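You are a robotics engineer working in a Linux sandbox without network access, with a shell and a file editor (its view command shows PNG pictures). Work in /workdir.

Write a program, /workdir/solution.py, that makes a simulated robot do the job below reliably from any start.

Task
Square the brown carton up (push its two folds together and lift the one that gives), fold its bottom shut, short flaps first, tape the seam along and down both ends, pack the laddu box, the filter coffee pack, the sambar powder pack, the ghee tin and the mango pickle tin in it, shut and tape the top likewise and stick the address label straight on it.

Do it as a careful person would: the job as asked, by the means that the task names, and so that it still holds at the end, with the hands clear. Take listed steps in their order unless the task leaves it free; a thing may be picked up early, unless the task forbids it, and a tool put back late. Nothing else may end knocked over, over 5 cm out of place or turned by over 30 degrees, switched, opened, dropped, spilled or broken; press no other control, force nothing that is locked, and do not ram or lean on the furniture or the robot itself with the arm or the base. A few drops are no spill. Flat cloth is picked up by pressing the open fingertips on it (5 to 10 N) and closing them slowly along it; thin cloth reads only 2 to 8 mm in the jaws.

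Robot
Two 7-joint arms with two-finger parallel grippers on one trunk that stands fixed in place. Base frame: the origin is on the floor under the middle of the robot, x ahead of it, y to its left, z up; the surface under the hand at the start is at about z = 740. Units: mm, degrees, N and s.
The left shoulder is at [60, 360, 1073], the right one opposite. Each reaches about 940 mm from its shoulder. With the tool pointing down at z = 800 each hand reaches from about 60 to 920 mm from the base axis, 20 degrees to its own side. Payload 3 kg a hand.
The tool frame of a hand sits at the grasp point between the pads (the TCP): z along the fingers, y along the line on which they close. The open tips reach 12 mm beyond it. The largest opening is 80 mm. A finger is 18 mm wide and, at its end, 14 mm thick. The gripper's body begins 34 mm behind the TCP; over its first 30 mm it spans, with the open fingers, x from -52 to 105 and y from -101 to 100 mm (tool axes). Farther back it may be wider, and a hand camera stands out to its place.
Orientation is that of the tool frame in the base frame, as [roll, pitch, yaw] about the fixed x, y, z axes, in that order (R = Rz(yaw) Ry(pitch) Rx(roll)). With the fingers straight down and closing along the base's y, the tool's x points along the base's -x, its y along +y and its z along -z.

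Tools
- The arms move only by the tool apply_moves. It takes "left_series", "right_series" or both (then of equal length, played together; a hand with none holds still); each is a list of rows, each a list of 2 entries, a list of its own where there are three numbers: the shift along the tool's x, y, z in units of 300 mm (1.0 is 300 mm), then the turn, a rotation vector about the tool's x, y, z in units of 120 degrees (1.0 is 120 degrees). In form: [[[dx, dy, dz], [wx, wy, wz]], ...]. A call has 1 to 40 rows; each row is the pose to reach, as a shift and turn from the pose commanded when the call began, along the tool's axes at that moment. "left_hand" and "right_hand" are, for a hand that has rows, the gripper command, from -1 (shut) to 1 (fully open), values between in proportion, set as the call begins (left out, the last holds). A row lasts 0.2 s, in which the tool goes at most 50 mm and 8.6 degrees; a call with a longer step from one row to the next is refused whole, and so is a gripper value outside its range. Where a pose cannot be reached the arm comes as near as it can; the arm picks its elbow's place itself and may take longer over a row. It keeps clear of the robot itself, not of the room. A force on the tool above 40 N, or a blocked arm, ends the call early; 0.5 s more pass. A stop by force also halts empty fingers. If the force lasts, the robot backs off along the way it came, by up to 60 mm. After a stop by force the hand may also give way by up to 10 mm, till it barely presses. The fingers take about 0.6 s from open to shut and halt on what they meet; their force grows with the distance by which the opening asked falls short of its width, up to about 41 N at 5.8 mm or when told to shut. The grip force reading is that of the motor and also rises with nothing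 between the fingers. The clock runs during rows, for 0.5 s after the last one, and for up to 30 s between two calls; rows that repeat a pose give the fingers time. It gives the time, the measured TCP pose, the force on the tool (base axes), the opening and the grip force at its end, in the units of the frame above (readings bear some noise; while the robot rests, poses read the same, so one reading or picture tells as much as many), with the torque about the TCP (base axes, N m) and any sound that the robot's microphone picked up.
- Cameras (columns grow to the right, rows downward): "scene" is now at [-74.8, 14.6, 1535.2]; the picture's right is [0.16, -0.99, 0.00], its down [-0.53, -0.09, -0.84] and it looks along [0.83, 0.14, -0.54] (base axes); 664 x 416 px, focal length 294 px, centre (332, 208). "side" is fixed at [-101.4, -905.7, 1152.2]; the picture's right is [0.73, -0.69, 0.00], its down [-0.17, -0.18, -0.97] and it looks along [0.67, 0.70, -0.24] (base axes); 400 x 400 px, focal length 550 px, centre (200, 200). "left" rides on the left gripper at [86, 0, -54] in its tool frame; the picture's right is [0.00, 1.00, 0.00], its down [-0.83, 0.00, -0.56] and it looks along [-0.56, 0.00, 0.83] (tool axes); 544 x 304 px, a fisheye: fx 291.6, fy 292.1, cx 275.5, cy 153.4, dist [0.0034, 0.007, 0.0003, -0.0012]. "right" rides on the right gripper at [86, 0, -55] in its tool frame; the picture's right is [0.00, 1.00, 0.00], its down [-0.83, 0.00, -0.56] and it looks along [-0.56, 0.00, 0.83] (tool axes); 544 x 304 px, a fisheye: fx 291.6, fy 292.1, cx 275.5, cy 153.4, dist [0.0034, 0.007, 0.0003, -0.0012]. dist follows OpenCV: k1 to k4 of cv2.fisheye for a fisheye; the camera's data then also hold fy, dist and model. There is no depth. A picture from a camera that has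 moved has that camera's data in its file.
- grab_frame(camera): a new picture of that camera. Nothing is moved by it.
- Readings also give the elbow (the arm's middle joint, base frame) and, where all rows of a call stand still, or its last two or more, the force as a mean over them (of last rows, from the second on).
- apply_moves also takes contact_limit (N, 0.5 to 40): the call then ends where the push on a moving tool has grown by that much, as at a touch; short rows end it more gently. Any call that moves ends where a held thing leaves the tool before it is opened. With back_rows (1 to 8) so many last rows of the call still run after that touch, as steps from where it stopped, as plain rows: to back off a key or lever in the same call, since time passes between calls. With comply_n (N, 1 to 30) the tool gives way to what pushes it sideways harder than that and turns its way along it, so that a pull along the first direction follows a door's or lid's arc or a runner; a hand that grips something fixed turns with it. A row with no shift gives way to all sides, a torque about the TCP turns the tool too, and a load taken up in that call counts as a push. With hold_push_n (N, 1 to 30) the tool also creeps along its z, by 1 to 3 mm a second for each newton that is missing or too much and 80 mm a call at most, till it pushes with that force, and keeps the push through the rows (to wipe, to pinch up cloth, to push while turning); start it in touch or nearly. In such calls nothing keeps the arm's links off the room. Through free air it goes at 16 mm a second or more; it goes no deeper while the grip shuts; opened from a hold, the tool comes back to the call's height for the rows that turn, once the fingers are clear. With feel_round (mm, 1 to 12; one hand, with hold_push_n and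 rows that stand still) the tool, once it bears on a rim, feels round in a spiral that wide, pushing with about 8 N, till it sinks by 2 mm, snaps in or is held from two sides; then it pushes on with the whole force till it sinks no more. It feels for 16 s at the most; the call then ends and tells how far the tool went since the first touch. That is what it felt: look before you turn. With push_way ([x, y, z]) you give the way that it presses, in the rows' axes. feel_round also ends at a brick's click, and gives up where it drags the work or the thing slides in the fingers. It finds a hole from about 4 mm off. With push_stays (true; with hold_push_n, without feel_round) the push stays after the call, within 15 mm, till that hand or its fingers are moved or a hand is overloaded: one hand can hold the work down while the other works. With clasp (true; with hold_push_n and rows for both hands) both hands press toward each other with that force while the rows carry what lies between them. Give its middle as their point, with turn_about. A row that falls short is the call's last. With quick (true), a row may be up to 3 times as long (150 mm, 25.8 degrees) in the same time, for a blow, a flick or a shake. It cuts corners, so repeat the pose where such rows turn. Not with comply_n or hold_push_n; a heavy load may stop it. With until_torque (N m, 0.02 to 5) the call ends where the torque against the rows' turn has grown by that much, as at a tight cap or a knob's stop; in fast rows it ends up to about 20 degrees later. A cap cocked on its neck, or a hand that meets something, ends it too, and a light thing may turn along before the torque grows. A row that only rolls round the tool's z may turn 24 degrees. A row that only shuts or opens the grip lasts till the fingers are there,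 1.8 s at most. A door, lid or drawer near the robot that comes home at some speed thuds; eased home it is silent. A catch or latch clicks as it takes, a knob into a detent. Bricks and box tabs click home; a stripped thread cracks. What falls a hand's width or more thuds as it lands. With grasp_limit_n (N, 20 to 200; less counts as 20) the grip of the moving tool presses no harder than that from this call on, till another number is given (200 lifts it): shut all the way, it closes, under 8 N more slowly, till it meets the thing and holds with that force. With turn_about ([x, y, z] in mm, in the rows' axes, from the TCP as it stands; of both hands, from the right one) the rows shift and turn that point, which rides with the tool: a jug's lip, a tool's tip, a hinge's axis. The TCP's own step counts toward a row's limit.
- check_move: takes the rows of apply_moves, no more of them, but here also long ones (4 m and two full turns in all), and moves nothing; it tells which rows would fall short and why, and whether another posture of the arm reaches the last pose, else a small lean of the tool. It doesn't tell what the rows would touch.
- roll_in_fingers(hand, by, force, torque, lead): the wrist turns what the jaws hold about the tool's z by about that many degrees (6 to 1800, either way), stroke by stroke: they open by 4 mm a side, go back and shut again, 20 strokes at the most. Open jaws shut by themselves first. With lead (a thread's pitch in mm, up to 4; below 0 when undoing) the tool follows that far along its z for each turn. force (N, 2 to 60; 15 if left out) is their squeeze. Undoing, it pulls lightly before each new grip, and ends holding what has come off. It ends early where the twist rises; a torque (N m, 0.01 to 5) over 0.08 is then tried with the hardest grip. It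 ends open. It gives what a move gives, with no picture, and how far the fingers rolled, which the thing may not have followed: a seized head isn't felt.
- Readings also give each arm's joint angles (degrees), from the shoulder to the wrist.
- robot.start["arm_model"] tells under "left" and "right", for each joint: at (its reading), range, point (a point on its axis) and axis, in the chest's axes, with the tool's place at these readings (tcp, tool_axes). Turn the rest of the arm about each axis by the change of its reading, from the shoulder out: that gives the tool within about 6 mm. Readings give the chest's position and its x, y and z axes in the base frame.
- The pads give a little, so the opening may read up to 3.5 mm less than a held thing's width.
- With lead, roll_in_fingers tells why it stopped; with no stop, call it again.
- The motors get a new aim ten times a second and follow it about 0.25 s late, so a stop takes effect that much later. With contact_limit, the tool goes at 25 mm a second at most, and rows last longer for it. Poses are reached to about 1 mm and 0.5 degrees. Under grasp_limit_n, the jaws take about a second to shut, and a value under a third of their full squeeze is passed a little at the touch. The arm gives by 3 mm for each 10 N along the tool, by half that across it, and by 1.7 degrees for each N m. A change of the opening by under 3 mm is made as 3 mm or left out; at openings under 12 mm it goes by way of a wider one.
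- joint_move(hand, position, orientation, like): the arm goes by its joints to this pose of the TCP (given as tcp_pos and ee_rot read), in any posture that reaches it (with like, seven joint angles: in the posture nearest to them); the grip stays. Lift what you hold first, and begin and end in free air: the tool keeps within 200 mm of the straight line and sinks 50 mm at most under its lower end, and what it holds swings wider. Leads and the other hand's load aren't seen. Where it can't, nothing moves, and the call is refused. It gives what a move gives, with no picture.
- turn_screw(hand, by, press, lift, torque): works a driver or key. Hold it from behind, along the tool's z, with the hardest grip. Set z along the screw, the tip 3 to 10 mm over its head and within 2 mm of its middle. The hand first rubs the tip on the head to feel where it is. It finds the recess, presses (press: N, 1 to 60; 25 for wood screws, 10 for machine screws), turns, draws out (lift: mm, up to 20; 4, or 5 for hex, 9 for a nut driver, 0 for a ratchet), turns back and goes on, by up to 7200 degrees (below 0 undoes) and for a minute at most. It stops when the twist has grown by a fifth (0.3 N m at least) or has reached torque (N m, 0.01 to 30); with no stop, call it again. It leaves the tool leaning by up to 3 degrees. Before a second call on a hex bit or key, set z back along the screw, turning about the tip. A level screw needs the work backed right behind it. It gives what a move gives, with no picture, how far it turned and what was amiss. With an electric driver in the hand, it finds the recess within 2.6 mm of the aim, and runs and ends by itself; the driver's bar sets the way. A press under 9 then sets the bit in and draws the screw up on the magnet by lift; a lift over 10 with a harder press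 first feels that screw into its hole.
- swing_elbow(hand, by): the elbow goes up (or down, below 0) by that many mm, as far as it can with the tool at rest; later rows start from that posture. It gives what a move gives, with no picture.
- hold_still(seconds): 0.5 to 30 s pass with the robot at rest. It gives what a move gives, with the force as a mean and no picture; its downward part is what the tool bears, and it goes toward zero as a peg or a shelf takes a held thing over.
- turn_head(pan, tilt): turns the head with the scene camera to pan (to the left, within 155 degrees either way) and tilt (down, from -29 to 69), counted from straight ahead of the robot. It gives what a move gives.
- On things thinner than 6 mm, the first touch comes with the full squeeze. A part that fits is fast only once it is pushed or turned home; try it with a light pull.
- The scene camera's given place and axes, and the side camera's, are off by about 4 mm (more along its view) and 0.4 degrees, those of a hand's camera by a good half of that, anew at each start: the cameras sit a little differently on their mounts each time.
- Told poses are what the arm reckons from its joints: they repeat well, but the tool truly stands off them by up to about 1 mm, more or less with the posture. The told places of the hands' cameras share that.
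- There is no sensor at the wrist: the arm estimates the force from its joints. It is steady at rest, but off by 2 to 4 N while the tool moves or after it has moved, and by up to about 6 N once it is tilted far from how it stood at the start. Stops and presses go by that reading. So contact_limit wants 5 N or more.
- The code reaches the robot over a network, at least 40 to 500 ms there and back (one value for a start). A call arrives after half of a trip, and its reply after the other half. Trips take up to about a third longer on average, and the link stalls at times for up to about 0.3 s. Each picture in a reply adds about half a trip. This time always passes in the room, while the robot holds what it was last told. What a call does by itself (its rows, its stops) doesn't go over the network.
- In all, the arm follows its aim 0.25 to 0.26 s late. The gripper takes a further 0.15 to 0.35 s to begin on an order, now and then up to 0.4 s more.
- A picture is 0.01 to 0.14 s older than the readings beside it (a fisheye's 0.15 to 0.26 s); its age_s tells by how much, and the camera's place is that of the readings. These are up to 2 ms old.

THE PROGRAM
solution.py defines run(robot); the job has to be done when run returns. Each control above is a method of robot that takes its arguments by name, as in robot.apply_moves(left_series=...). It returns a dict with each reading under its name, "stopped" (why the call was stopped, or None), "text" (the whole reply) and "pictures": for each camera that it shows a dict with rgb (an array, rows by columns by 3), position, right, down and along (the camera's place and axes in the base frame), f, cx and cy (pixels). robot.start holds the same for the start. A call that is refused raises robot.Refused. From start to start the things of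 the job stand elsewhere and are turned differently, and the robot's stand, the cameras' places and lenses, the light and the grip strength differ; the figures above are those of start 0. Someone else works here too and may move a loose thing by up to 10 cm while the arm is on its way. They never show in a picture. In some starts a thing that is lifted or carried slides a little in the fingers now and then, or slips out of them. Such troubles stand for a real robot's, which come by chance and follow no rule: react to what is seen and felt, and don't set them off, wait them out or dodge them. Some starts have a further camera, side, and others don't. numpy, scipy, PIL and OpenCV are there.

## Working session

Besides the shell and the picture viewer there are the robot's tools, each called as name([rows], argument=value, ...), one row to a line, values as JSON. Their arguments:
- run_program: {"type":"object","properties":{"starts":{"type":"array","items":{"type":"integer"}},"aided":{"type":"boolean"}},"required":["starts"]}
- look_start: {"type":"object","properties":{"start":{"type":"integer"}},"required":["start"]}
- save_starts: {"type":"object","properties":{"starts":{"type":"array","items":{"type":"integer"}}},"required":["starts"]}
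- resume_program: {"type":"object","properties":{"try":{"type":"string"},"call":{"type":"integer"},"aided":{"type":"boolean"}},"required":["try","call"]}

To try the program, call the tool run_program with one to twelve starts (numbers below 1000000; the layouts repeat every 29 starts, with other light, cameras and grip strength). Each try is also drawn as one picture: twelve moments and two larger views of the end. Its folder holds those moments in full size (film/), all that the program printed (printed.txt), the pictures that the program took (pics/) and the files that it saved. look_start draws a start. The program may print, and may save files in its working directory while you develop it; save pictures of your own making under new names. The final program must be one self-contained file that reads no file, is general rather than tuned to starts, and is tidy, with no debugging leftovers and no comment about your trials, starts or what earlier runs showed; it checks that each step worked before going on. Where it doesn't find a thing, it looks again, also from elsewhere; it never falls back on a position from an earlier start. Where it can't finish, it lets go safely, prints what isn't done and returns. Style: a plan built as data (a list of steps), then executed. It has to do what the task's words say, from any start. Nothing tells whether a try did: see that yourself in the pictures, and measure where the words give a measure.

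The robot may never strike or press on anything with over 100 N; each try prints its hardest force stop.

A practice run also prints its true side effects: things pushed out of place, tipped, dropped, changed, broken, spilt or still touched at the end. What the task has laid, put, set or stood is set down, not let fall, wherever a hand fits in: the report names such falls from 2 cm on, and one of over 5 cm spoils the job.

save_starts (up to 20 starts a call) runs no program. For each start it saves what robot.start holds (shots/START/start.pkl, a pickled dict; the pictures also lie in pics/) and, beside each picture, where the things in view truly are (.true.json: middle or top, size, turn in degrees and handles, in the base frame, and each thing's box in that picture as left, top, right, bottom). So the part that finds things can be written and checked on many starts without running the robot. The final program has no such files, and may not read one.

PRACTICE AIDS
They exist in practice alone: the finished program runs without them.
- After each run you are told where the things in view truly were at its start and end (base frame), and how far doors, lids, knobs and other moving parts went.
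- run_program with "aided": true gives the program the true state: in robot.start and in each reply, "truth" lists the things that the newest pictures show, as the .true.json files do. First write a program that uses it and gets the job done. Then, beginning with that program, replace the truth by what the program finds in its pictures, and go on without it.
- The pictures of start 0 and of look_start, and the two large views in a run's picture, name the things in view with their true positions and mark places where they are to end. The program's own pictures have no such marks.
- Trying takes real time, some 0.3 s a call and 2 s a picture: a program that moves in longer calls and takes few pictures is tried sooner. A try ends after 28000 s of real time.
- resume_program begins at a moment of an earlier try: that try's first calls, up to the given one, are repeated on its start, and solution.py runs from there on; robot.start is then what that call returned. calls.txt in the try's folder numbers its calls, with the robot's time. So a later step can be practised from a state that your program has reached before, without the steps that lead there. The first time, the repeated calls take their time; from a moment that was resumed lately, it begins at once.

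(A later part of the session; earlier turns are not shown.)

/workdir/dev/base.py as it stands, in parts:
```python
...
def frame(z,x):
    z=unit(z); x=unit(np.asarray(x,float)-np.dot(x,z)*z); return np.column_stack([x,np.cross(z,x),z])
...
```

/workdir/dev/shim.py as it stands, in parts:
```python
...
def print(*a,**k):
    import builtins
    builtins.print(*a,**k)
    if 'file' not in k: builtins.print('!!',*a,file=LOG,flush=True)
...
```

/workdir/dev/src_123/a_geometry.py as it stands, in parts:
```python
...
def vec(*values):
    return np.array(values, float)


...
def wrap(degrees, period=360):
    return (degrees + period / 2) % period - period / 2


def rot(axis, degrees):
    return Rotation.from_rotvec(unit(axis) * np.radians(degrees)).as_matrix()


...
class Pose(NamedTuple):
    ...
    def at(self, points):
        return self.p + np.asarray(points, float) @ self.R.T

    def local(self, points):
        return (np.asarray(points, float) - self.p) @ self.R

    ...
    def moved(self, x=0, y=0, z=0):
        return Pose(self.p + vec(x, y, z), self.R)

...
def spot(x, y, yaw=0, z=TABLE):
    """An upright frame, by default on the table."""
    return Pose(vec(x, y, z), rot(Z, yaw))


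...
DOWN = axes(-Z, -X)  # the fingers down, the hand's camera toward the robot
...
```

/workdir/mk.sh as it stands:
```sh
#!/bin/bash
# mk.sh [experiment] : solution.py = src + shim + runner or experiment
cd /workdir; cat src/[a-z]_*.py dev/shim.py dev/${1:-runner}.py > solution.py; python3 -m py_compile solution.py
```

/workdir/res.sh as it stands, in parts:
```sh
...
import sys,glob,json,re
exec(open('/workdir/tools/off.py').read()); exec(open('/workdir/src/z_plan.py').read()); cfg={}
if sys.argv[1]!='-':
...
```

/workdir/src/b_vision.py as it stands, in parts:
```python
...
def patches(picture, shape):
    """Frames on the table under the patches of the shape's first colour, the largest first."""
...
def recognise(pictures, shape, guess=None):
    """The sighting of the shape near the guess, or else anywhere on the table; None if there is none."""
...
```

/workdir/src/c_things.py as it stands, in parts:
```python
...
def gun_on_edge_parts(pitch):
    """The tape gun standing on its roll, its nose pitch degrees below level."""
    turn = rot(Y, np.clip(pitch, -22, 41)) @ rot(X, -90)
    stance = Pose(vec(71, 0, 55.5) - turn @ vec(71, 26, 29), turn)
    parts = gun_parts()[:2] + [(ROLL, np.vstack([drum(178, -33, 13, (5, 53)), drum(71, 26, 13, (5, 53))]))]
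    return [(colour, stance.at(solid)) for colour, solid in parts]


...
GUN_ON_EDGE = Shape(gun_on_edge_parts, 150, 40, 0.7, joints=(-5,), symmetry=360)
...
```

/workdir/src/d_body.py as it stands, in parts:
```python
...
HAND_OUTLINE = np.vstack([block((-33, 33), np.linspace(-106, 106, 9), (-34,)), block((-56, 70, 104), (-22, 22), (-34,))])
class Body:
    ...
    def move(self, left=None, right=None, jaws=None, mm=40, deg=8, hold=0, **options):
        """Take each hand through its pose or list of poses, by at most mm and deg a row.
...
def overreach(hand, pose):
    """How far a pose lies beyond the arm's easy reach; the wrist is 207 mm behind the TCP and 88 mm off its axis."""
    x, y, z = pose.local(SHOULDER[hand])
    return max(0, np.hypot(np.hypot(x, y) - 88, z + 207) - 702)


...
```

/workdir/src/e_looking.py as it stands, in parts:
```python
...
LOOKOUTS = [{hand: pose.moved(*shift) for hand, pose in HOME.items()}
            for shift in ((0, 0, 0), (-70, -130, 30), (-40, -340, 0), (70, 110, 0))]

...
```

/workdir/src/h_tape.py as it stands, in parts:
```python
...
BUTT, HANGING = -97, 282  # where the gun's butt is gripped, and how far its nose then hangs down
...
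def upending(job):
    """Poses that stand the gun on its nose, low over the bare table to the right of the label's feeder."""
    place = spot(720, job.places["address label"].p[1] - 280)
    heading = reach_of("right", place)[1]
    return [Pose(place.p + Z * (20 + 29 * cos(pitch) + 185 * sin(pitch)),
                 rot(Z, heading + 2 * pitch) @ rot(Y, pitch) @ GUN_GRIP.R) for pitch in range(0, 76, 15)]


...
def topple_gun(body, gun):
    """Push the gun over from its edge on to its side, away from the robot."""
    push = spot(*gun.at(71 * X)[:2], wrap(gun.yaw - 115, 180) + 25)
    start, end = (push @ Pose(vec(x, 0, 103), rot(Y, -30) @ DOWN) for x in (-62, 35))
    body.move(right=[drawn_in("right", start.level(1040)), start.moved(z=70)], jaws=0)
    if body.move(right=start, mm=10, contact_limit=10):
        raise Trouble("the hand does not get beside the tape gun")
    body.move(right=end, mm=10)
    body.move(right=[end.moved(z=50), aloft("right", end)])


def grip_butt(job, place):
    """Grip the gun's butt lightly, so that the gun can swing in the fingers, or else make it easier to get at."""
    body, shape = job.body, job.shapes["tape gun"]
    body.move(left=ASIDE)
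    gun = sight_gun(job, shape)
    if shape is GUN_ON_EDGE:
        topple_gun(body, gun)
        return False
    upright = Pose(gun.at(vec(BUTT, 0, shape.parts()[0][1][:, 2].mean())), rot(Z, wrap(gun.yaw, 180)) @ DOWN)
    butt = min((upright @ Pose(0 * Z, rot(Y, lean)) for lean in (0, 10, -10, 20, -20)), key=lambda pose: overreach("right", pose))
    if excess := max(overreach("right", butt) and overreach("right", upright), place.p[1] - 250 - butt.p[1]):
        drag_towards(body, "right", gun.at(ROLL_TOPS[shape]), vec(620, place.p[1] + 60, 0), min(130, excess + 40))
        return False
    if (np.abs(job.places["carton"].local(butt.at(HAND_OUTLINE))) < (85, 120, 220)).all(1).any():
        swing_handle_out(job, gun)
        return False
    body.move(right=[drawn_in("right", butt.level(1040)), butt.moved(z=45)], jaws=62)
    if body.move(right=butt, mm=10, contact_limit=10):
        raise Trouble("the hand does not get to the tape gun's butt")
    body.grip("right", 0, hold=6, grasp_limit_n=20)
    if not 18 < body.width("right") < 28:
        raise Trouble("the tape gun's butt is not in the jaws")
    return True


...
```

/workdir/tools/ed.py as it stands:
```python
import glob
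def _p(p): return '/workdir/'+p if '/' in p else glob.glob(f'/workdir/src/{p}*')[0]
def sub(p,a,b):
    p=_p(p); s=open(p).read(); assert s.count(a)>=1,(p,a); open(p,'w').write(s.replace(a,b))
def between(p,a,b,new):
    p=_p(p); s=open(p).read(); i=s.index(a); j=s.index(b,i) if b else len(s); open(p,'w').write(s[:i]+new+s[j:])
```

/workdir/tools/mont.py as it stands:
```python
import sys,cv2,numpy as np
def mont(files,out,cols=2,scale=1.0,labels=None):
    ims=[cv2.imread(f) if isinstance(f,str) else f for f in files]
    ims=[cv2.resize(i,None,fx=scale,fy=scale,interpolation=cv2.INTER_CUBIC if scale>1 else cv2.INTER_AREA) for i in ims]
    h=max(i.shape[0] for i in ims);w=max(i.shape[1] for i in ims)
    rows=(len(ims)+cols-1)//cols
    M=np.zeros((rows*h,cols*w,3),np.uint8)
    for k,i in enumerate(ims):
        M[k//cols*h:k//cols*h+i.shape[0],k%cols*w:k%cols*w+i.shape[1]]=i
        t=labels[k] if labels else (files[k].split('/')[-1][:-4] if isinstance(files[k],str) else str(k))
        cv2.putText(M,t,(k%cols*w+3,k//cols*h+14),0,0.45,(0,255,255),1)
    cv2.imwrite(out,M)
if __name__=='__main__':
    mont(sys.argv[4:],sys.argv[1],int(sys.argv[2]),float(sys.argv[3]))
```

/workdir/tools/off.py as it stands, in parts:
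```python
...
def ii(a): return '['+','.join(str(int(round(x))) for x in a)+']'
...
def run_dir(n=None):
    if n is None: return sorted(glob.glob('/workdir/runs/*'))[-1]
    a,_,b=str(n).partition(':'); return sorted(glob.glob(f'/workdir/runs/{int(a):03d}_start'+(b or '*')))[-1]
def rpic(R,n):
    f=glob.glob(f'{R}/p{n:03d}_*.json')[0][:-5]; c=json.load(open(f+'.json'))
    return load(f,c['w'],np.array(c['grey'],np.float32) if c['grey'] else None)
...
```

resume_program(try="123_start130", call=309, aided=true)

```text
start 130: the program ran to its end; ended at 973 s after 111 calls; force stops 0; side effects: none; picture: runs/125_start130/film.png
truly, at the start (base frame, mm): brown carton middle [656.0, -82.0, 742.0], turned -74.0 degrees; laddu box middle [638.0, 293.0, 757.0], turned 16.0 degrees; brown carton inside top [614.0, -94.0, 818.0], turned -74.0 degrees; filter coffee pack middle [636.0, 132.0, 758.0], turned -25.0 degrees; sambar powder pack middle [809.0, 205.0, 755.0], turned -29.0 degrees; ghee tin middle [756.0, 110.0, 760.0], turned -92.0 degrees; mango pickle tin middle [831.0, 88.0, 760.0], turned -93.0 degrees; address label middle [946.0, -286.0, 815.0], turned -92.0 degrees; brown carton back bottom flap middle [612.0, -250.0, 751.0], turned to 0.0 degrees (shut 90.0, open 0.0); brown carton right bottom flap middle [625.0, -283.0, 744.0], turned to -0.0 degrees (shut 90.0, open 0.0); brown carton back wall middle [697.0, -226.0, 751.0], turned to 178.0 degrees (shut 90.0, open 0.0); brown carton front bottom flap middle [571.0, -106.0, 742.0], turned to 0.0 degrees (shut 90.0, open 0.0); brown carton left bottom flap middle [565.0, -71.0, 748.0], turned to 0.0 degrees (shut 90.0, open 0.0); brown carton left wall middle [647.0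, -48.0, 748.0], turned to 2.0 degrees (shut 90.0, open 0.0); brown carton back top flap middle [783.0, -202.0, 751.0], turned to 0.0 degrees (shut 90.0, open 0.0); brown carton front top flap middle [742.0, -57.0, 742.0], turned to 0.0 degrees (shut 90.0, open 0.0)
truly, at the end (base frame, mm): brown carton middle [585.0, -186.0, 866.0], turned -95.0 degrees; laddu box middle [638.0, 293.0, 757.0], turned 16.0 degrees; brown carton inside top [661.0, -194.0, 911.0], turned -95.0 degrees; filter coffee pack middle [636.0, 132.0, 758.0], turned -25.0 degrees; sambar powder pack middle [809.0, 205.0, 755.0], turned -29.0 degrees; ghee tin middle [756.0, 110.0, 760.0], turned -92.0 degrees; mango pickle tin middle [831.0, 88.0, 760.0], turned -93.0 degrees; address label middle [946.0, -286.0, 815.0], turned -92.0 degrees; brown carton right bottom flap middle [655.0, -268.0, 913.0], turned to 90.0 degrees (shut 90.0, open 0.0); brown carton front bottom flap middle [623.0, -190.0, 917.0], turned to 90.3 degrees (shut 90.0, open 0.0); brown carton right wall middle [651.0, -306.0, 866.0], turned to 89.5 degrees (shut 90.0, open 0.0); brown carton back bottom flap middle [700.0, -198.0, 917.0], turned to 90.3 degrees (shut 90.0, open 0.0); brown carton left bottom flap middle [668.0, -121.0, 913.0], turned to 90.0 degrees (shut 90.0, open 0.0); brown carton back wall middle [738.0, -202.0, 866.0], turned to 90.5 degrees (shut 90.0, open 0.0); brown carton left wall middle [672.0, -83.0, 866.0], turned to 89.5 degrees (shut 90.0, open 0.0); brown carton right top flap middle [651.0, -305.0, 782.0], turned to 0.0 degrees (shut 90.0, open 0.0)
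truly, parts that move: brown carton back bottom flap turns from 90 (shut) to 0 (open) degrees: 0 at the start, 0 to 90.3 on the way, 90.3 at the end; brown carton right bottom flap turns from 90 (shut) to 0 (open) degrees: -0 at the start, -0.1 to 131.7 on the way, 90 at the end; brown carton back wall turns from 90 (shut) to 0 (open) degrees: 178 at the start, 45 to 178 on the way, 90.5 at the end; brown carton front bottom flap turns from 90 (shut) to 0 (open) degrees: 0 at the start, -0.1 to 90.3 on the way, 90.3 at the end; brown carton left bottom flap turns from 90 (shut) to 0 (open) degrees: 0 at the start, 0 to 143.7 on the way, 90 at the end; brown carton left wall turns from 90 (shut) to 0 (open) degrees: 2 at the start, 2 to 135 on the way, 89.5 at the end; brown carton back top flap turns from 90 (shut) to 0 (open) degrees: 0 at the start, -0.3 to 7.1 on the way, 1.5 at the end; brown carton front top flap turns from 90 (shut) to 0 (open) degrees: 0 at the start, 0 to 7.1 on the way, 0.6 at the end
```

resume_program(try="123_start122", call=409, aided=true)

```text
start 122: the program ran to its end; ended at 1114 s after 69 calls; force stops 1, the hardest at 42 N; side effects: none; picture: runs/126_start122/film.png
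truly, at the start (base frame, mm): brown carton middle [699.0, -58.0, 742.0], turned -105.0 degrees; laddu box middle [612.0, 271.0, 757.0], turned 4.0 degrees; brown carton inside top [656.0, -46.0, 818.0], turned -105.0 degrees; filter coffee pack middle [630.0, 131.0, 758.0], turned 6.0 degrees; sambar powder pack middle [757.0, 293.0, 755.0], turned -29.0 degrees; ghee tin middle [782.0, 161.0, 760.0], turned -59.0 degrees; mango pickle tin middle [879.0, 143.0, 760.0], turned -126.0 degrees; address label middle [959.0, -299.0, 815.0], turned -104.0 degrees; brown carton back bottom flap middle [574.0, -179.0, 751.0], turned to 0.0 degrees (shut 90.0, open 0.0); brown carton back wall middle [659.0, -203.0, 751.0], turned to 178.0 degrees (shut 90.0, open 0.0); brown carton front bottom flap middle [613.0, -34.0, 742.0], turned to 0.0 degrees (shut 90.0, open 0.0); brown carton left bottom flap middle [627.0, -2.0, 748.0], turned to 0.0 degrees (shut 90.0, open 0.0); brown carton left wall middle [708.0, -24.0, 748.0], turned to 2.0 degrees (shut 90.0, open 0.0); brown carton back top flap middle [745.0, -226.0, 751.0], turned to 0.0 degrees (shut 90.0, open 0.0); brown carton front top flap middle [785.0, -82.0, 742.0], turned to 0.0 degrees (shut 90.0, open 0.0); brown carton left top flap middle [790.0, -47.0, 748.0], turned to 0.0 degrees (shut 90.0, open 0.0)
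truly, at the end (base frame, mm): brown carton middle [592.0, -93.0, 866.0], turned -91.0 degrees; laddu box middle [612.0, 271.0, 757.0], turned 4.0 degrees; brown carton inside top [669.0, -94.0, 911.0], turned -91.0 degrees; filter coffee pack middle [630.0, 131.0, 758.0], turned 6.0 degrees; sambar powder pack middle [757.0, 293.0, 755.0], turned -29.0 degrees; ghee tin middle [782.0, 161.0, 760.0], turned -59.0 degrees; mango pickle tin middle [879.0, 143.0, 760.0], turned -126.0 degrees; address label middle [959.0, -299.0, 815.0], turned -104.0 degrees; brown carton left bottom flap middle [670.0, -22.0, 913.0], turned to 90.0 degrees (shut 90.0, open 0.0); brown carton right bottom flap middle [668.0, -170.0, 913.0], turned to 90.0 degrees (shut 90.0, open 0.0); brown carton left wall middle [671.0, 16.0, 866.0], turned to 88.8 degrees (shut 90.0, open 0.0); brown carton right wall middle [667.0, -208.0, 866.0], turned to 88.8 degrees (shut 90.0, open 0.0); brown carton front bottom flap middle [630.0, -94.0, 917.0], turned to 90.3 degrees (shut 90.0, open 0.0); brown carton back bottom flap middle [708.0, -98.0, 917.0], turned to 90.3 degrees (shut 90.0, open 0.0); brown carton left top flap middle [671.0, 16.0, 782.0], turned to 0.1 degrees (shut 90.0, open 0.0); brown carton back wall middle [746.0, -99.0, 866.0], turned to 91.2 degrees (shut 90.0, open 0.0)
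truly, parts that move: brown carton back bottom flap turns from 90 (shut) to 0 (open) degrees: 0 at the start, -0.1 to 90.3 on the way, 90.3 at the end; brown carton back wall turns from 90 (shut) to 0 (open) degrees: 178 at the start, 45 to 178 on the way, 91.2 at the end; brown carton front bottom flap turns from 90 (shut) to 0 (open) degrees: 0 at the start, 0 to 90.3 on the way, 90.3 at the end; brown carton left bottom flap turns from 90 (shut) to 0 (open) degrees: 0 at the start, 0 to 136.1 on the way, 90 at the end; brown carton left wall turns from 90 (shut) to 0 (open) degrees: 2 at the start, 2 to 135 on the way, 88.8 at the end; brown carton back top flap turns from 90 (shut) to 0 (open) degrees: 0 at the start, 0 to 6.7 on the way, 1.1 at the end; brown carton front top flap turns from 90 (shut) to 0 (open) degrees: 0 at the start, -1.5 to 6.8 on the way, -1 at the end; brown carton left top flap turns from 90 (shut) to 0 (open) degrees: 0 at the start, 0 to 0.1 on the way, 0.1 at the end
Trouble in 'tape the bottom': cannot find the tape gun
Trouble in 'tape the bottom': cannot find the tape gun
Trouble in 'tape the bottom': cannot find the tape gun
```

resume_program(try="123_start129", call=399, aided=true)

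```text
start 129: the program ran to its end; ended at 999 s after 83 calls; force stops 0; side effects: none; picture: runs/127_start129/film.png
truly, at the start (base frame, mm): brown carton middle [650.0, -264.0, 742.0], turned -65.0 degrees; laddu box middle [649.0, 26.0, 757.0], turned 18.0 degrees; brown carton inside top [610.0, -284.0, 818.0], turned -65.0 degrees; filter coffee pack middle [606.0, -88.0, 758.0], turned -13.0 degrees; sambar powder pack middle [790.0, 79.0, 755.0], turned -3.0 degrees; ghee tin middle [768.0, -72.0, 760.0], turned -116.0 degrees; mango pickle tin middle [887.0, -29.0, 760.0], turned -111.0 degrees; address label middle [914.0, -451.0, 815.0], turned -103.0 degrees; brown carton left bottom flap middle [558.0, -269.0, 748.0], turned to 0.0 degrees (shut 90.0, open 0.0); brown carton front bottom flap middle [570.0, -303.0, 742.0], turned to 0.0 degrees (shut 90.0, open 0.0); brown carton left wall middle [635.0, -233.0, 748.0], turned to 2.0 degrees (shut 90.0, open 0.0); brown carton back bottom flap middle [634.0, -438.0, 751.0], turned to 0.0 degrees (shut 90.0, open 0.0); brown carton right bottom flap middle [653.0, -468.0, 744.0], turned to -0.0 degrees (shut 90.0, open 0.0); brown carton left top flap middle [711.0, -196.0, 748.0], turned to 0.0 degrees (shut 90.0, open 0.0); brown carton back wall middle [714.0, -400.0, 751.0], turned to 178.0 degrees (shut 90.0, open 0.0); brown carton front top flap middle [730.0, -226.0, 742.0], turned to 0.0 degrees (shut 90.0, open 0.0)
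truly, at the end (base frame, mm): brown carton middle [597.0, -72.0, 866.0], turned -91.0 degrees; laddu box middle [654.0, 114.0, 757.0], turned -12.0 degrees; brown carton inside top [674.0, -73.0, 911.0], turned -91.0 degrees; filter coffee pack middle [606.0, 214.0, 758.0], turned -12.0 degrees; sambar powder pack middle [780.0, 250.0, 755.0], turned -11.0 degrees; ghee tin middle [785.0, 74.0, 760.0], turned -106.0 degrees; mango pickle tin middle [755.0, 170.0, 760.0], turned -95.0 degrees; address label middle [914.0, -451.0, 815.0], turned -103.0 degrees; brown carton left bottom flap middle [673.0, -2.0, 913.0], turned to 90.0 degrees (shut 90.0, open 0.0); brown carton left wall middle [675.0, 36.0, 866.0], turned to 88.1 degrees (shut 90.0, open 0.0); brown carton front bottom flap middle [635.0, -73.0, 917.0], turned to 90.3 degrees (shut 90.0, open 0.0); brown carton right bottom flap middle [674.0, -149.0, 913.0], turned to 90.0 degrees (shut 90.0, open 0.0); brown carton right wall middle [672.0, -187.0, 866.0], turned to 88.1 degrees (shut 90.0, open 0.0); brown carton back bottom flap middle [712.0, -78.0, 917.0], turned to 90.3 degrees (shut 90.0, open 0.0); brown carton back wall middle [750.0, -79.0, 866.0], turned to 91.9 degrees (shut 90.0, open 0.0); brown carton left top flap middle [675.0, 36.0, 782.0], turned to 0.0 degrees (shut 90.0, open 0.0)
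truly, parts that move: brown carton left bottom flap turns from 90 (shut) to 0 (open) degrees: 0 at the start, 0 to 133.2 on the way, 90 at the end; brown carton front bottom flap turns from 90 (shut) to 0 (open) degrees: 0 at the start, -0.1 to 90.3 on the way, 90.3 at the end; brown carton left wall turns from 90 (shut) to 0 (open) degrees: 2 at the start, 2 to 135 on the way, 88.1 at the end; brown carton back bottom flap turns from 90 (shut) to 0 (open) degrees: 0 at the start, 0 to 90.3 on the way, 90.3 at the end; brown carton right bottom flap turns from 90 (shut) to 0 (open) degrees: -0 at the start, -0.1 to 140.4 on the way, 90 at the end; brown carton left top flap turns from 90 (shut) to 0 (open) degrees: 0 at the start, 0 to 0 on the way, 0 at the end; brown carton back wall turns from 90 (shut) to 0 (open) degrees: 178 at the start, 45 to 178 on the way, 91.9 at the end; brown carton front top flap turns from 90 (shut) to 0 (open) degrees: 0 at the start, 0 to 4.2 on the way, 1.4 at the end
Trouble in 'tape the bottom': the hand does not get to the tape gun's butt
Trouble in 'tape the bottom': the hand does not get to the tape gun's butt
Trouble in 'tape the bottom': the hand does not get to the tape gun's butt
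```

```bash
cd /workdir; for r in 124 125; do grep -E "RESULT|see (GUN|FL|TAPE)|!!" runs/${r}_*/log.txt | cut -c1-90; done; echo; cut -c1-200 runs/126_*/log.txt | grep -v " J[lr] " | head -32; echo; cut -c1-200 runs/127_*/log.txt | grep -v " J[lr] " | head -36
```

```text
   see GUN_ON_EDGE [804,-594] 149.1 [-21] m0.90 s1.00 err[ 321.5 -386.5] -26.9 
   see GUN_ON_EDGE [832,-549] 132.3 [-26] m0.88 s1.00 err[ 346.5 -339.9] -43.7 
   see TAPE_GUN [940,-469] 117.6  m0.91 s1.00  
   see TAPE_GUN [815,-498] 118.4  m0.94 s1.00  
   see TAPE_GUN [731,-518] 118.7  m0.94 s1.00  
   see TAPE_GUN [757,-546] -14.9  m0.87 s0.99  
   RESULT True [0,0,0]
   see GUN_ON_EDGE [725,-665] 95.3 [-34] m0.87 s1.00 err[ 258.5 -464.9] -79.7 
   see GUN_ON_EDGE [779,-675] 77.0 [-11] m0.89 s1.00 err[ 312.6 -470.6] 82.0 
   see TAPE_GUN [909,-709] 62.4  m0.90 s0.91  
   see TAPE_GUN [838,-656] 62.9  m0.87 s1.00  
   see TAPE_GUN [783,-616] 62.7  m0.88 s1.00  
   see TAPE_GUN [795,-491] -15.7  m0.88 s1.00  
   RESULT True [0,0,0]

123_start122 409
#410 L[600,480,1150] w79.8 | C[592,-93,866]-1  
#411 L[600,480,1150] | C[592,-93,866]-1  
#412 R[720,-584,937] w13.9 | C[592,-93,866]-1  
#413 R[720,-584,1050] | C[592,-93,866]-1  
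#418 L[600,130,1150] w79.8 R[600,-339,1150] w80.0 | C[592,-93,866]-1  
#421 L[530,0,1180] w79.8 R[529,-470,1180] F[2,3,-3] w80.0 | C[592,-93,866]-1  
#424 L[558,-199,1152] e[-2,11,2]/0 w79.8 R[559,-680,1150] F[0,3,-3] w80.0 | C[592,-93,866]-1   left hand out of reach, approached as far as the arm can: row 6 (row 6: the arm is stretched; short by 12
#427 L[669,254,1151] e[-1,14,1]/0 w79.8 q[3,10,7,94,-1,76,11] R[671,-228,1150] w80.0 | C[592,-93,866]-1  
!! Trouble in 'tape the bottom': cannot find the tape gun
#431 L[668,252,1152] e[-2,12,2]/0 w79.8 q[3,10,7,94,-1,76,11] | C[592,-93,866]-1  
#432 L[668,252,1152] e[-2,12,2]/0 q[3,10,7,94,-1,76,11] | C[592,-93,866]-1  
#433 R[670,-230,1150] w80.0 | C[592,-93,866]-1  
#434 R[670,-230,1150] | C[592,-93,866]-1  
#439 L[600,130,1150] w79.8 R[600,-340,1150] w80.0 | C[592,-93,866]-1  
#442 L[530,-1,1179] w79.8 R[530,-469,1180] F[1,2,-4] w80.0 | C[592,-93,866]-1  
#445 L[558,-198,1152] e[-2,12,2]/0 w79.8 q[42,52,19,28,-16,101,52] R[560,-680,1150] w80.0 | C[592,-93,866]-1   left hand out of reach, approached as far as the arm can: row 6 (row 6: the arm is stretc
#448 L[668,250,1152] e[-2,10,2]/0 w79.8 R[670,-230,1150] F[2,0,-4] w80.0 | C[592,-93,866]-1  
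!! Trouble in 'tape the bottom': cannot find the tape gun
#452 L[668,251,1152] e[-2,11,2]/0 w79.8 | C[592,-93,866]-1  
#453 L[668,251,1152] e[-2,11,2]/0 | C[592,-93,866]-1  
#454 R[670,-230,1150] w80.0 | C[592,-93,866]-1  
#455 R[670,-230,1150] | C[592,-93,866]-1  
#460 L[600,130,1150] w79.8 R[600,-340,1150] w80.0 | C[592,-93,866]-1  
#463 L[531,1,1180] w79.8 R[531,-470,1179] w80.0 | C[592,-93,866]-1  
#466 L[558,-199,1151] e[-2,11,1]/0 w79.8 R[560,-679,1150] w80.0 | C[592,-93,866]-1   left hand out of reach, approached as far as the arm can: row 6 (row 6: the arm is stretched; short by 11.0 mm and 
#469 L[668,250,1151] e[-2,10,1]/0 w79.8 R[670,-231,1150] w80.0 | C[592,-93,866]-1  
!! Trouble in 'tape the bottom': cannot find the tape gun
#473 L[668,251,1151] e[-2,11,1]/0 w79.8 | C[592,-93,866]-1  
#474 L[668,251,1151] e[-2,11,1]/0 | C[592,-93,866]-1  
#475 R[670,-230,1150] F[-1,1,-4] w80.0 | C[592,-93,866]-1  
#476 R[670,-230,1150] F[0,1,-4] | C[592,-93,866]-1  

123_start129 399
#400 L[600,480,1150] w79.8 | C[597,-72,866]-1  
#401 L[600,480,1150] | C[597,-72,866]-1  red[617,-881,767]128t175 
#402 R[720,-733,942] w13.9 | C[597,-72,866]-1  red[618,-881,767]128t176 
#403 R[708,-704,968] | C[597,-72,866]-1  red[616,-882,767]128t175 
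#404 R[707,-704,1050] | C[597,-72,866]-1  red[618,-881,767]127t176 
#409 L[600,130,1150] w79.8 R[600,-340,1150] w80.0 | C[597,-72,866]-1 lw=88 
#412 L[531,0,1180] w79.8 R[530,-470,1180] w80.0 | C[597,-72,866]-1 lw=88 
#415 L[634,52,1107] R[634,-206,1106] | C[597,-72,866]-1 lw=88 
   see UPTURNED_SHUT [673,-78] -1.0  m0.92 s1.00 err[-0.9 -4.8] 0.0 
#418 L[601,479,1150] | C[597,-72,866]-1 lw=88 
#419 R[584,-889,973] | C[597,-72,866]-1  red[611,-891,767]126t176 
   see FLIPPED_GUN [618,-929] 125.3  m0.87 s1.00 err[ 113.4 -856.3] -53.7 
#421 R[630,-380,1050] | C[597,-72,866]-1  
#422 R[600,-858,849] w19.7 | C[597,-72,866]-1  red[608,-893,767]126t174 
#423 R[600,-858,811] e[1,0,7]/0 | C[597,-72,866]-1  red[609,-895,767]125t176 stopped in row 9 (right hand): the force on the tool changed by as much as was asked; the 
#424 R[617,-731,810] F[0,-5,10] | C[597,-72,866]-1  red[625,-770,769]125t180 
#425 R[615,-730,964] e[-2,1,-6]/0 | C[597,-72,866]-1  red[625,-771,767]125t176 
#428 L[600,130,1150] w79.8 R[600,-340,1150] w80.0 | C[597,-72,866]-1 lw=88 
#431 L[635,51,1107] R[635,-207,1107] | C[597,-72,866]-1 lw=88 
   see UPTURNED_SHUT [675,-80] -1.0  m0.92 s1.00 err[ 1.5 -6.8] 0.0 
#434 L[600,480,1150] | C[597,-72,866]-1 lw=88 
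#435 R[593,-775,972] | C[597,-72,866]-1  
   see FLIPPED_GUN [628,-810] 124.8  m0.87 s1.00 err[ 121.2 -737.7] -54.2 
#437 R[684,-890,809] w62.1 | C[597,-72,866]-1  
#438 R[684,-889,780] e[0,1,18]/1 q[-28,67,-17,64,16,33,10] | C[597,-72,866]-1  stopped in row 5 (right hand): the force on the tool changed by as much as was asked; the 
!! Trouble in 'tape the bottom': the hand does not get to the tape gun's butt
#439 L[600,480,1150] w79.8 | C[597,-72,866]-1  
#440 L[600,480,1150] | C[597,-72,866]-1  
#441 R[684,-889,780] w76.0 | C[597,-72,866]-1  
#442 R[682,-886,1049] e[-2,3,-1]/1 | C[597,-72,866]-1  
#447 L[600,130,1150] w79.8 R[600,-340,1149] w80.0 | C[597,-72,866]-1 lw=88 
#450 L[637,49,1106] R[637,-210,1106] | C[597,-72,866]-1 lw=88 
   see UPTURNED_SHUT [673,-78] -1.0  m0.92 s1.00 err[-0.9 -4.4] -0.0 
#453 L[600,480,1150] | C[597,-72,866]-1 lw=88 
#454 R[594,-777,972] | C[597,-72,866]-1  
```

```bash
cd /workdir; cat > /tmp/t2.py <<'EOF'
exec(open('/workdir/tools/off.py').read())
R=run_dir('126')
for n in (420,423,426):
    pic=rpic(R,n); print(n,ii(pic.eye))
    seeds=patches(pic,GUN_ON_EDGE); print([ii([*s.p[:2],s.yaw]) for s in seeds[::4]])
    for j in (-21,-5):
        f=recognise([pic],GUN_ON_EDGE._replace(least_match=.3,joints=(j,)))
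        if f: print(j,ii(f.frame.p[:2]),f.frame.yaw,f.joints,f.match,f.seen)
mont([glob.glob(f'{R}/p{n:03d}_*.png')[0] for n in (420,426)],'/workdir/v/a.png',2,1.2)
EOF
python3 /tmp/t2.py
```

```text
420 [515,-340,1205]
['[732,-732,6]', '[705,-789,34]', '[885,196,90]']
-21 [675,-796] 78.31965767012703 (np.float64(-66.52349885709617),) 0.5891043 1.0
-5 [674,-796] 77.40014989685353 (np.float64(-24.910916410915267),) 0.58857256 1.0
423 [445,-470,1234]
['[719,-784,35]', '[735,-725,6]']
-21 [671,-804] 74.47655092122321 (np.float64(-27.612107522944328),) 0.5680212 1.0
-5 [672,-803] 74.55460965944417 (np.float64(-55.405596912429644),) 0.5699015 1.0
426 [474,-680,1204]
['[708,-778,51]', '[680,-666,90]']
-21 [673,-805] 74.96963872091149 (np.float64(-25.57713459454074),) 0.6621913 1.0
-5 [672,-804] 74.5461329015587 (np.float64(-53.64914006743953),) 0.66246045 1.0
```

View /workdir/v/a.png

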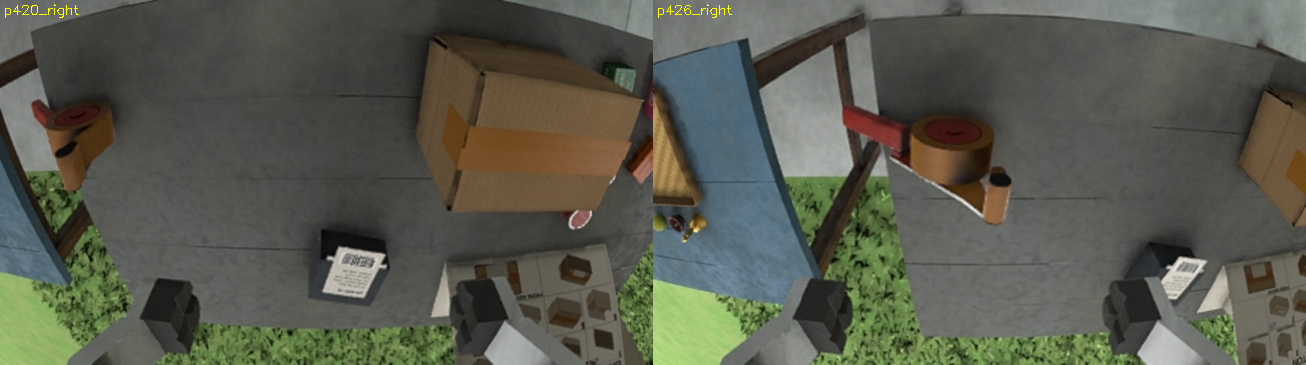

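```bash
cd /workdir; cat > /tmp/e.py <<'EOF'
exec(open('tools/ed.py').read())
sub('c_things','np.clip(pitch, -22, 41)','np.clip(pitch, -35, 41)')
sub('e_looking','(-40, -340, 0)','(-60, -260, 0)')
sub('h_tape','place = spot(720, job.places["address label"].p[1] - 280)','place = spot(720, min(-470, job.places["address label"].p[1] - 220))')
sub('h_tape','''    """Push the gun over from its edge on to its side, away from the robot."""''','''    """Push the gun over from its edge on to its side, away from the robot; the fingers rise so that it tips and does not slide."""''')
sub('h_tape','for x in (-62, 35))','for x, z in ((-62, 80), (25, 132)))')
sub('h_tape','Pose(vec(x, 0, 103), rot(Y, -30) @ DOWN)','Pose(vec(x, 0, z), rot(Y, -30) @ DOWN)')
sub('h_tape','body.move(right=end, mm=10)\n    body.move(right=[end.moved(z=50)','body.move(right=end, mm=6)\n    body.move(right=[end.moved(z=50)')
between('h_tape','    upright = Pose(gun.at(vec(BUTT','    if excess','''    upright = Pose(gun.at(vec(BUTT, 0, 29)), rot(Z, wrap(gun.yaw, 180)) @ DOWN)
    butt = min((Pose(upright.p, rot(gun.R[:, 1], -lean) @ upright.R) for lean in (0, 10, 20)),
               key=lambda pose: overreach("right", pose))
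''')
EOF
python3 /tmp/e.py; cat > /tmp/t3.py <<'EOF'
exec(open('/workdir/tools/off.py').read())
for yaw in (0,125):
    gun=spot(700,-500,yaw); upright = Pose(gun.at(vec(BUTT, 0, 29)), rot(Z, wrap(gun.yaw, 180)) @ DOWN)
    P=Pose(upright.p, rot(gun.R[:, 1], -20) @ upright.R); L=gun.local(P.at(HAND_OUTLINE)); print(gun.R.T@P.R[:,2], L[L[:,0].argmax()], L[L[:,0].argmin()])
EOF
python3 /tmp/t3.py; ./mk.sh refetch
```

```text
[ 0.3  0.  -0.9] [-56.  -22.   80.1] [-206.4  -22.    25.4]
[ 0.3  0.  -0.9] [-10.9  22.   96.5] [-161.3  -22.    41.8]
```

resume_program(try="123_start116", call=218, aided=true)

```text
start 116: the program ran to its end; ended at 717 s after 95 calls; force stops 0; side effects: none; picture: runs/128_start116/film.png
truly, at the start (base frame, mm): brown carton middle [691.0, -83.0, 742.0], turned -103.0 degrees; laddu box middle [623.0, 234.0, 757.0], turned 3.0 degrees; brown carton inside top [648.0, -74.0, 818.0], turned -103.0 degrees; filter coffee pack middle [640.0, 134.0, 758.0], turned -11.0 degrees; sambar powder pack middle [863.0, 215.0, 755.0], turned 23.0 degrees; ghee tin middle [741.0, 135.0, 760.0], turned -68.0 degrees; mango pickle tin middle [884.0, 97.0, 760.0], turned -103.0 degrees; address label middle [912.0, -229.0, 815.0], turned -107.0 degrees; brown carton back wall middle [659.0, -230.0, 751.0], turned to 178.0 degrees (shut 90.0, open 0.0); brown carton back bottom flap middle [572.0, -210.0, 751.0], turned to 0.0 degrees (shut 90.0, open 0.0); brown carton back top flap middle [745.0, -249.0, 751.0], turned to 0.0 degrees (shut 90.0, open 0.0); brown carton right bottom flap middle [568.0, -245.0, 744.0], turned to -0.0 degrees (shut 90.0, open 0.0); brown carton left wall middle [699.0, -49.0, 748.0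], turned to 2.0 degrees (shut 90.0, open 0.0); brown carton front bottom flap middle [605.0, -64.0, 742.0], turned to 0.0 degrees (shut 90.0, open 0.0); brown carton front top flap middle [778.0, -103.0, 742.0], turned to 0.0 degrees (shut 90.0, open 0.0); brown carton left bottom flap middle [616.0, -31.0, 748.0], turned to 0.0 degrees (shut 90.0, open 0.0)
truly, at the end (base frame, mm): brown carton middle [587.0, -191.0, 866.0], turned -94.0 degrees; laddu box middle [623.0, 234.0, 757.0], turned 3.0 degrees; brown carton inside top [663.0, -197.0, 911.0], turned -94.0 degrees; filter coffee pack middle [640.0, 134.0, 758.0], turned -11.0 degrees; sambar powder pack middle [863.0, 215.0, 755.0], turned 23.0 degrees; ghee tin middle [741.0, 135.0, 760.0], turned -68.0 degrees; mango pickle tin middle [779.0, 227.0, 760.0], turned -96.0 degrees; address label middle [912.0, -229.0, 815.0], turned -107.0 degrees; brown carton right bottom flap middle [658.0, -272.0, 913.0], turned to 90.0 degrees (shut 90.0, open 0.0); brown carton front bottom flap middle [625.0, -194.0, 917.0], turned to 90.3 degrees (shut 90.0, open 0.0); brown carton back bottom flap middle [701.0, -203.0, 917.0], turned to 90.3 degrees (shut 90.0, open 0.0); brown carton right wall middle [655.0, -310.0, 866.0], turned to 88.6 degrees (shut 90.0, open 0.0); brown carton left bottom flap middle [668.0, -125.0, 913.0], turned to 90.0 degrees (shut 90.0, open 0.0); brown carton back wall middle [740.0, -206.0, 866.0], turned to 91.4 degrees (shut 90.0, open 0.0); brown carton left wall middle [672.0, -87.0, 866.0], turned to 88.6 degrees (shut 90.0, open 0.0); brown carton right top flap middle [654.0, -310.0, 782.0], turned to 0.0 degrees (shut 90.0, open 0.0)
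truly, parts that move: brown carton back wall turns from 90 (shut) to 0 (open) degrees: 178 at the start, 91.4 to 178 on the way, 91.4 at the end; brown carton back bottom flap turns from 90 (shut) to 0 (open) degrees: 0 at the start, 0 to 90.3 on the way, 90.3 at the end; brown carton back top flap turns from 90 (shut) to 0 (open) degrees: 0 at the start, 0 to 1.5 on the way, 1.5 at the end; brown carton right bottom flap turns from 90 (shut) to 0 (open) degrees: -0 at the start, -0 to 90 on the way, 90 at the end; brown carton left wall turns from 90 (shut) to 0 (open) degrees: 2 at the start, 2 to 88.6 on the way, 88.6 at the end; brown carton front bottom flap turns from 90 (shut) to 0 (open) degrees: 0 at the start, 0 to 90.3 on the way, 90.3 at the end; brown carton front top flap turns from 90 (shut) to 0 (open) degrees: 0 at the start, 0 to 0.4 on the way, 0.4 at the end; brown carton left bottom flap turns from 90 (shut) to 0 (open) degrees: 0 at the start, 0 to 90 on the way, 90 at the end
```

resume_program(try="123_start122", call=409, aided=true)

```text
start 122: the program ran to its end; ended at 1159 s after 82 calls; force stops 0; side effects: none; picture: runs/129_start122/film.png
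truly, at the start (base frame, mm): brown carton middle [699.0, -58.0, 742.0], turned -105.0 degrees; laddu box middle [612.0, 271.0, 757.0], turned 4.0 degrees; brown carton inside top [656.0, -46.0, 818.0], turned -105.0 degrees; filter coffee pack middle [630.0, 131.0, 758.0], turned 6.0 degrees; sambar powder pack middle [757.0, 293.0, 755.0], turned -29.0 degrees; ghee tin middle [782.0, 161.0, 760.0], turned -59.0 degrees; mango pickle tin middle [879.0, 143.0, 760.0], turned -126.0 degrees; address label middle [959.0, -299.0, 815.0], turned -104.0 degrees; brown carton back bottom flap middle [574.0, -179.0, 751.0], turned to 0.0 degrees (shut 90.0, open 0.0); brown carton back wall middle [659.0, -203.0, 751.0], turned to 178.0 degrees (shut 90.0, open 0.0); brown carton front bottom flap middle [613.0, -34.0, 742.0], turned to 0.0 degrees (shut 90.0, open 0.0); brown carton left bottom flap middle [627.0, -2.0, 748.0], turned to 0.0 degrees (shut 90.0, open 0.0); brown carton left wall middle [708.0, -24.0, 748.0], turned to 2.0 degrees (shut 90.0, open 0.0); brown carton back top flap middle [745.0, -226.0, 751.0], turned to 0.0 degrees (shut 90.0, open 0.0); brown carton front top flap middle [785.0, -82.0, 742.0], turned to 0.0 degrees (shut 90.0, open 0.0); brown carton left top flap middle [790.0, -47.0, 748.0], turned to 0.0 degrees (shut 90.0, open 0.0)
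truly, at the end (base frame, mm): brown carton middle [592.0, -93.0, 866.0], turned -91.0 degrees; laddu box middle [612.0, 271.0, 757.0], turned 4.0 degrees; brown carton inside top [669.0, -94.0, 911.0], turned -91.0 degrees; filter coffee pack middle [630.0, 131.0, 758.0], turned 6.0 degrees; sambar powder pack middle [757.0, 293.0, 755.0], turned -29.0 degrees; ghee tin middle [782.0, 161.0, 760.0], turned -59.0 degrees; mango pickle tin middle [879.0, 143.0, 760.0], turned -126.0 degrees; address label middle [959.0, -299.0, 815.0], turned -104.0 degrees; brown carton left bottom flap middle [670.0, -22.0, 913.0], turned to 90.0 degrees (shut 90.0, open 0.0); brown carton right bottom flap middle [668.0, -170.0, 913.0], turned to 90.0 degrees (shut 90.0, open 0.0); brown carton left wall middle [671.0, 16.0, 866.0], turned to 88.8 degrees (shut 90.0, open 0.0); brown carton right wall middle [667.0, -208.0, 866.0], turned to 88.8 degrees (shut 90.0, open 0.0); brown carton front bottom flap middle [630.0, -94.0, 917.0], turned to 90.3 degrees (shut 90.0, open 0.0); brown carton back bottom flap middle [708.0, -98.0, 917.0], turned to 90.3 degrees (shut 90.0, open 0.0); brown carton left top flap middle [671.0, 16.0, 782.0], turned to 0.1 degrees (shut 90.0, open 0.0); brown carton back wall middle [746.0, -99.0, 866.0], turned to 91.2 degrees (shut 90.0, open 0.0)
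truly, parts that move: brown carton back bottom flap turns from 90 (shut) to 0 (open) degrees: 0 at the start, 0 to 90.3 on the way, 90.3 at the end; brown carton back wall turns from 90 (shut) to 0 (open) degrees: 178 at the start, 91.2 to 178 on the way, 91.2 at the end; brown carton front bottom flap turns from 90 (shut) to 0 (open) degrees: 0 at the start, 0 to 90.3 on the way, 90.3 at the end; brown carton left bottom flap turns from 90 (shut) to 0 (open) degrees: 0 at the start, 0 to 90 on the way, 90 at the end; brown carton left wall turns from 90 (shut) to 0 (open) degrees: 2 at the start, 2 to 88.8 on the way, 88.8 at the end; brown carton back top flap turns from 90 (shut) to 0 (open) degrees: 0 at the start, 0 to 1.1 on the way, 1.1 at the end; brown carton front top flap turns from 90 (shut) to 0 (open) degrees: 0 at the start, -1 to 0 on the way, -1 at the end; brown carton left top flap turns from 90 (shut) to 0 (open) degrees: 0 at the start, 0 to 0.1 on the way, 0.1 at the end
```

resume_program(try="123_start129", call=399, aided=true)

```text
start 129: the program ran to its end; ended at 1096 s after 116 calls; force stops 0; side effects: none; picture: runs/130_start129/film.png
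truly, at the start (base frame, mm): brown carton middle [650.0, -264.0, 742.0], turned -65.0 degrees; laddu box middle [649.0, 26.0, 757.0], turned 18.0 degrees; brown carton inside top [610.0, -284.0, 818.0], turned -65.0 degrees; filter coffee pack middle [606.0, -88.0, 758.0], turned -13.0 degrees; sambar powder pack middle [790.0, 79.0, 755.0], turned -3.0 degrees; ghee tin middle [768.0, -72.0, 760.0], turned -116.0 degrees; mango pickle tin middle [887.0, -29.0, 760.0], turned -111.0 degrees; address label middle [914.0, -451.0, 815.0], turned -103.0 degrees; brown carton left bottom flap middle [558.0, -269.0, 748.0], turned to 0.0 degrees (shut 90.0, open 0.0); brown carton front bottom flap middle [570.0, -303.0, 742.0], turned to 0.0 degrees (shut 90.0, open 0.0); brown carton left wall middle [635.0, -233.0, 748.0], turned to 2.0 degrees (shut 90.0, open 0.0); brown carton back bottom flap middle [634.0, -438.0, 751.0], turned to 0.0 degrees (shut 90.0, open 0.0); brown carton right bottom flap middle [653.0, -468.0, 744.0], turned to -0.0 degrees (shut 90.0, open 0.0); brown carton left top flap middle [711.0, -196.0, 748.0], turned to 0.0 degrees (shut 90.0, open 0.0); brown carton back wall middle [714.0, -400.0, 751.0], turned to 178.0 degrees (shut 90.0, open 0.0); brown carton front top flap middle [730.0, -226.0, 742.0], turned to 0.0 degrees (shut 90.0, open 0.0)
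truly, at the end (base frame, mm): brown carton middle [597.0, -72.0, 866.0], turned -91.0 degrees; laddu box middle [654.0, 114.0, 757.0], turned -12.0 degrees; brown carton inside top [674.0, -73.0, 911.0], turned -91.0 degrees; filter coffee pack middle [606.0, 214.0, 758.0], turned -12.0 degrees; sambar powder pack middle [780.0, 250.0, 755.0], turned -11.0 degrees; ghee tin middle [785.0, 74.0, 760.0], turned -106.0 degrees; mango pickle tin middle [755.0, 170.0, 760.0], turned -95.0 degrees; address label middle [914.0, -451.0, 815.0], turned -103.0 degrees; brown carton left bottom flap middle [673.0, -2.0, 913.0], turned to 90.0 degrees (shut 90.0, open 0.0); brown carton left wall middle [675.0, 36.0, 866.0], turned to 88.1 degrees (shut 90.0, open 0.0); brown carton front bottom flap middle [635.0, -73.0, 917.0], turned to 90.3 degrees (shut 90.0, open 0.0); brown carton right bottom flap middle [674.0, -149.0, 913.0], turned to 90.0 degrees (shut 90.0, open 0.0); brown carton right wall middle [672.0, -187.0, 866.0], turned to 88.1 degrees (shut 90.0, open 0.0); brown carton back bottom flap middle [712.0, -78.0, 917.0], turned to 90.3 degrees (shut 90.0, open 0.0); brown carton back wall middle [750.0, -79.0, 866.0], turned to 91.9 degrees (shut 90.0, open 0.0); brown carton left top flap middle [675.0, 36.0, 782.0], turned to 0.0 degrees (shut 90.0, open 0.0)
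truly, parts that move: brown carton left bottom flap turns from 90 (shut) to 0 (open) degrees: 0 at the start, 0 to 90 on the way, 90 at the end; brown carton front bottom flap turns from 90 (shut) to 0 (open) degrees: 0 at the start, 0 to 90.3 on the way, 90.3 at the end; brown carton left wall turns from 90 (shut) to 0 (open) degrees: 2 at the start, 2 to 88.1 on the way, 88.1 at the end; brown carton back bottom flap turns from 90 (shut) to 0 (open) degrees: 0 at the start, 0 to 90.3 on the way, 90.3 at the end; brown carton right bottom flap turns from 90 (shut) to 0 (open) degrees: -0 at the start, -0 to 90 on the way, 90 at the end; brown carton left top flap turns from 90 (shut) to 0 (open) degrees: 0 at the start, 0 to 0 on the way, 0 at the end; brown carton back wall turns from 90 (shut) to 0 (open) degrees: 178 at the start, 91.9 to 178 on the way, 91.9 at the end; brown carton front top flap turns from 90 (shut) to 0 (open) degrees: 0 at the start, 0 to 1.4 on the way, 1.4 at the end
```

```bash
cd /workdir; for r in 128 129 130; do grep -E "RESULT|see (GUN|FL|TAPE)|!!" runs/${r}_*/log.txt | cut -c1-90; echo; done
```

```text
   see GUN_ON_EDGE [807,-596] 149.1 [-20] m0.89 s1.00 err[ 324.5 -388.5] -26.9 
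   see TAPE_GUN [881,-484] 131.4  m0.95 s1.00  
   see TAPE_GUN [754,-507] 131.3  m0.94 s1.00  
   see TAPE_GUN [710,-514] 131.5  m0.94 s1.00  
   see TAPE_GUN [760,-545] -14.0  m0.88 s1.00  
   RESULT True [0,0,0]

   see GUN_ON_EDGE [690,-794] 83.9 [-40] m0.91 s1.00 err[ 186.8 -699. ] 84.9 
   see TAPE_GUN [801,-812] 56.6  m0.87 s1.00  
   see TAPE_GUN [716,-719] 57.7  m0.88 s1.00  
   see TAPE_GUN [710,-582] 12.1  m0.87 s1.00  
   RESULT True [0,0,0]

   see FLIPPED_GUN [613,-931] 125.8  m0.87 s1.00 err[ 108.4 -858.3] -53.2 
   see FLIPPED_GUN [637,-813] 125.4  m0.87 s1.00 err[ 129.5 -739.8] -53.6 
   see FLIPPED_GUN [642,-738] 125.9  m0.88 s1.00 err[ 133.2 -664.8] -53.1 
   see FLIPPED_GUN [643,-783] 126.2  m0.87 s1.00 err[ 134.9 -709.9] -52.8 
   see FLIPPED_GUN [634,-722] 126.2  m0.88 s1.00 err[ 125.6 -649.2] -52.8 
   see TAPE_GUN [734,-756] 9.0  m0.87 s1.00  
   RESULT True [0,0,0]
```

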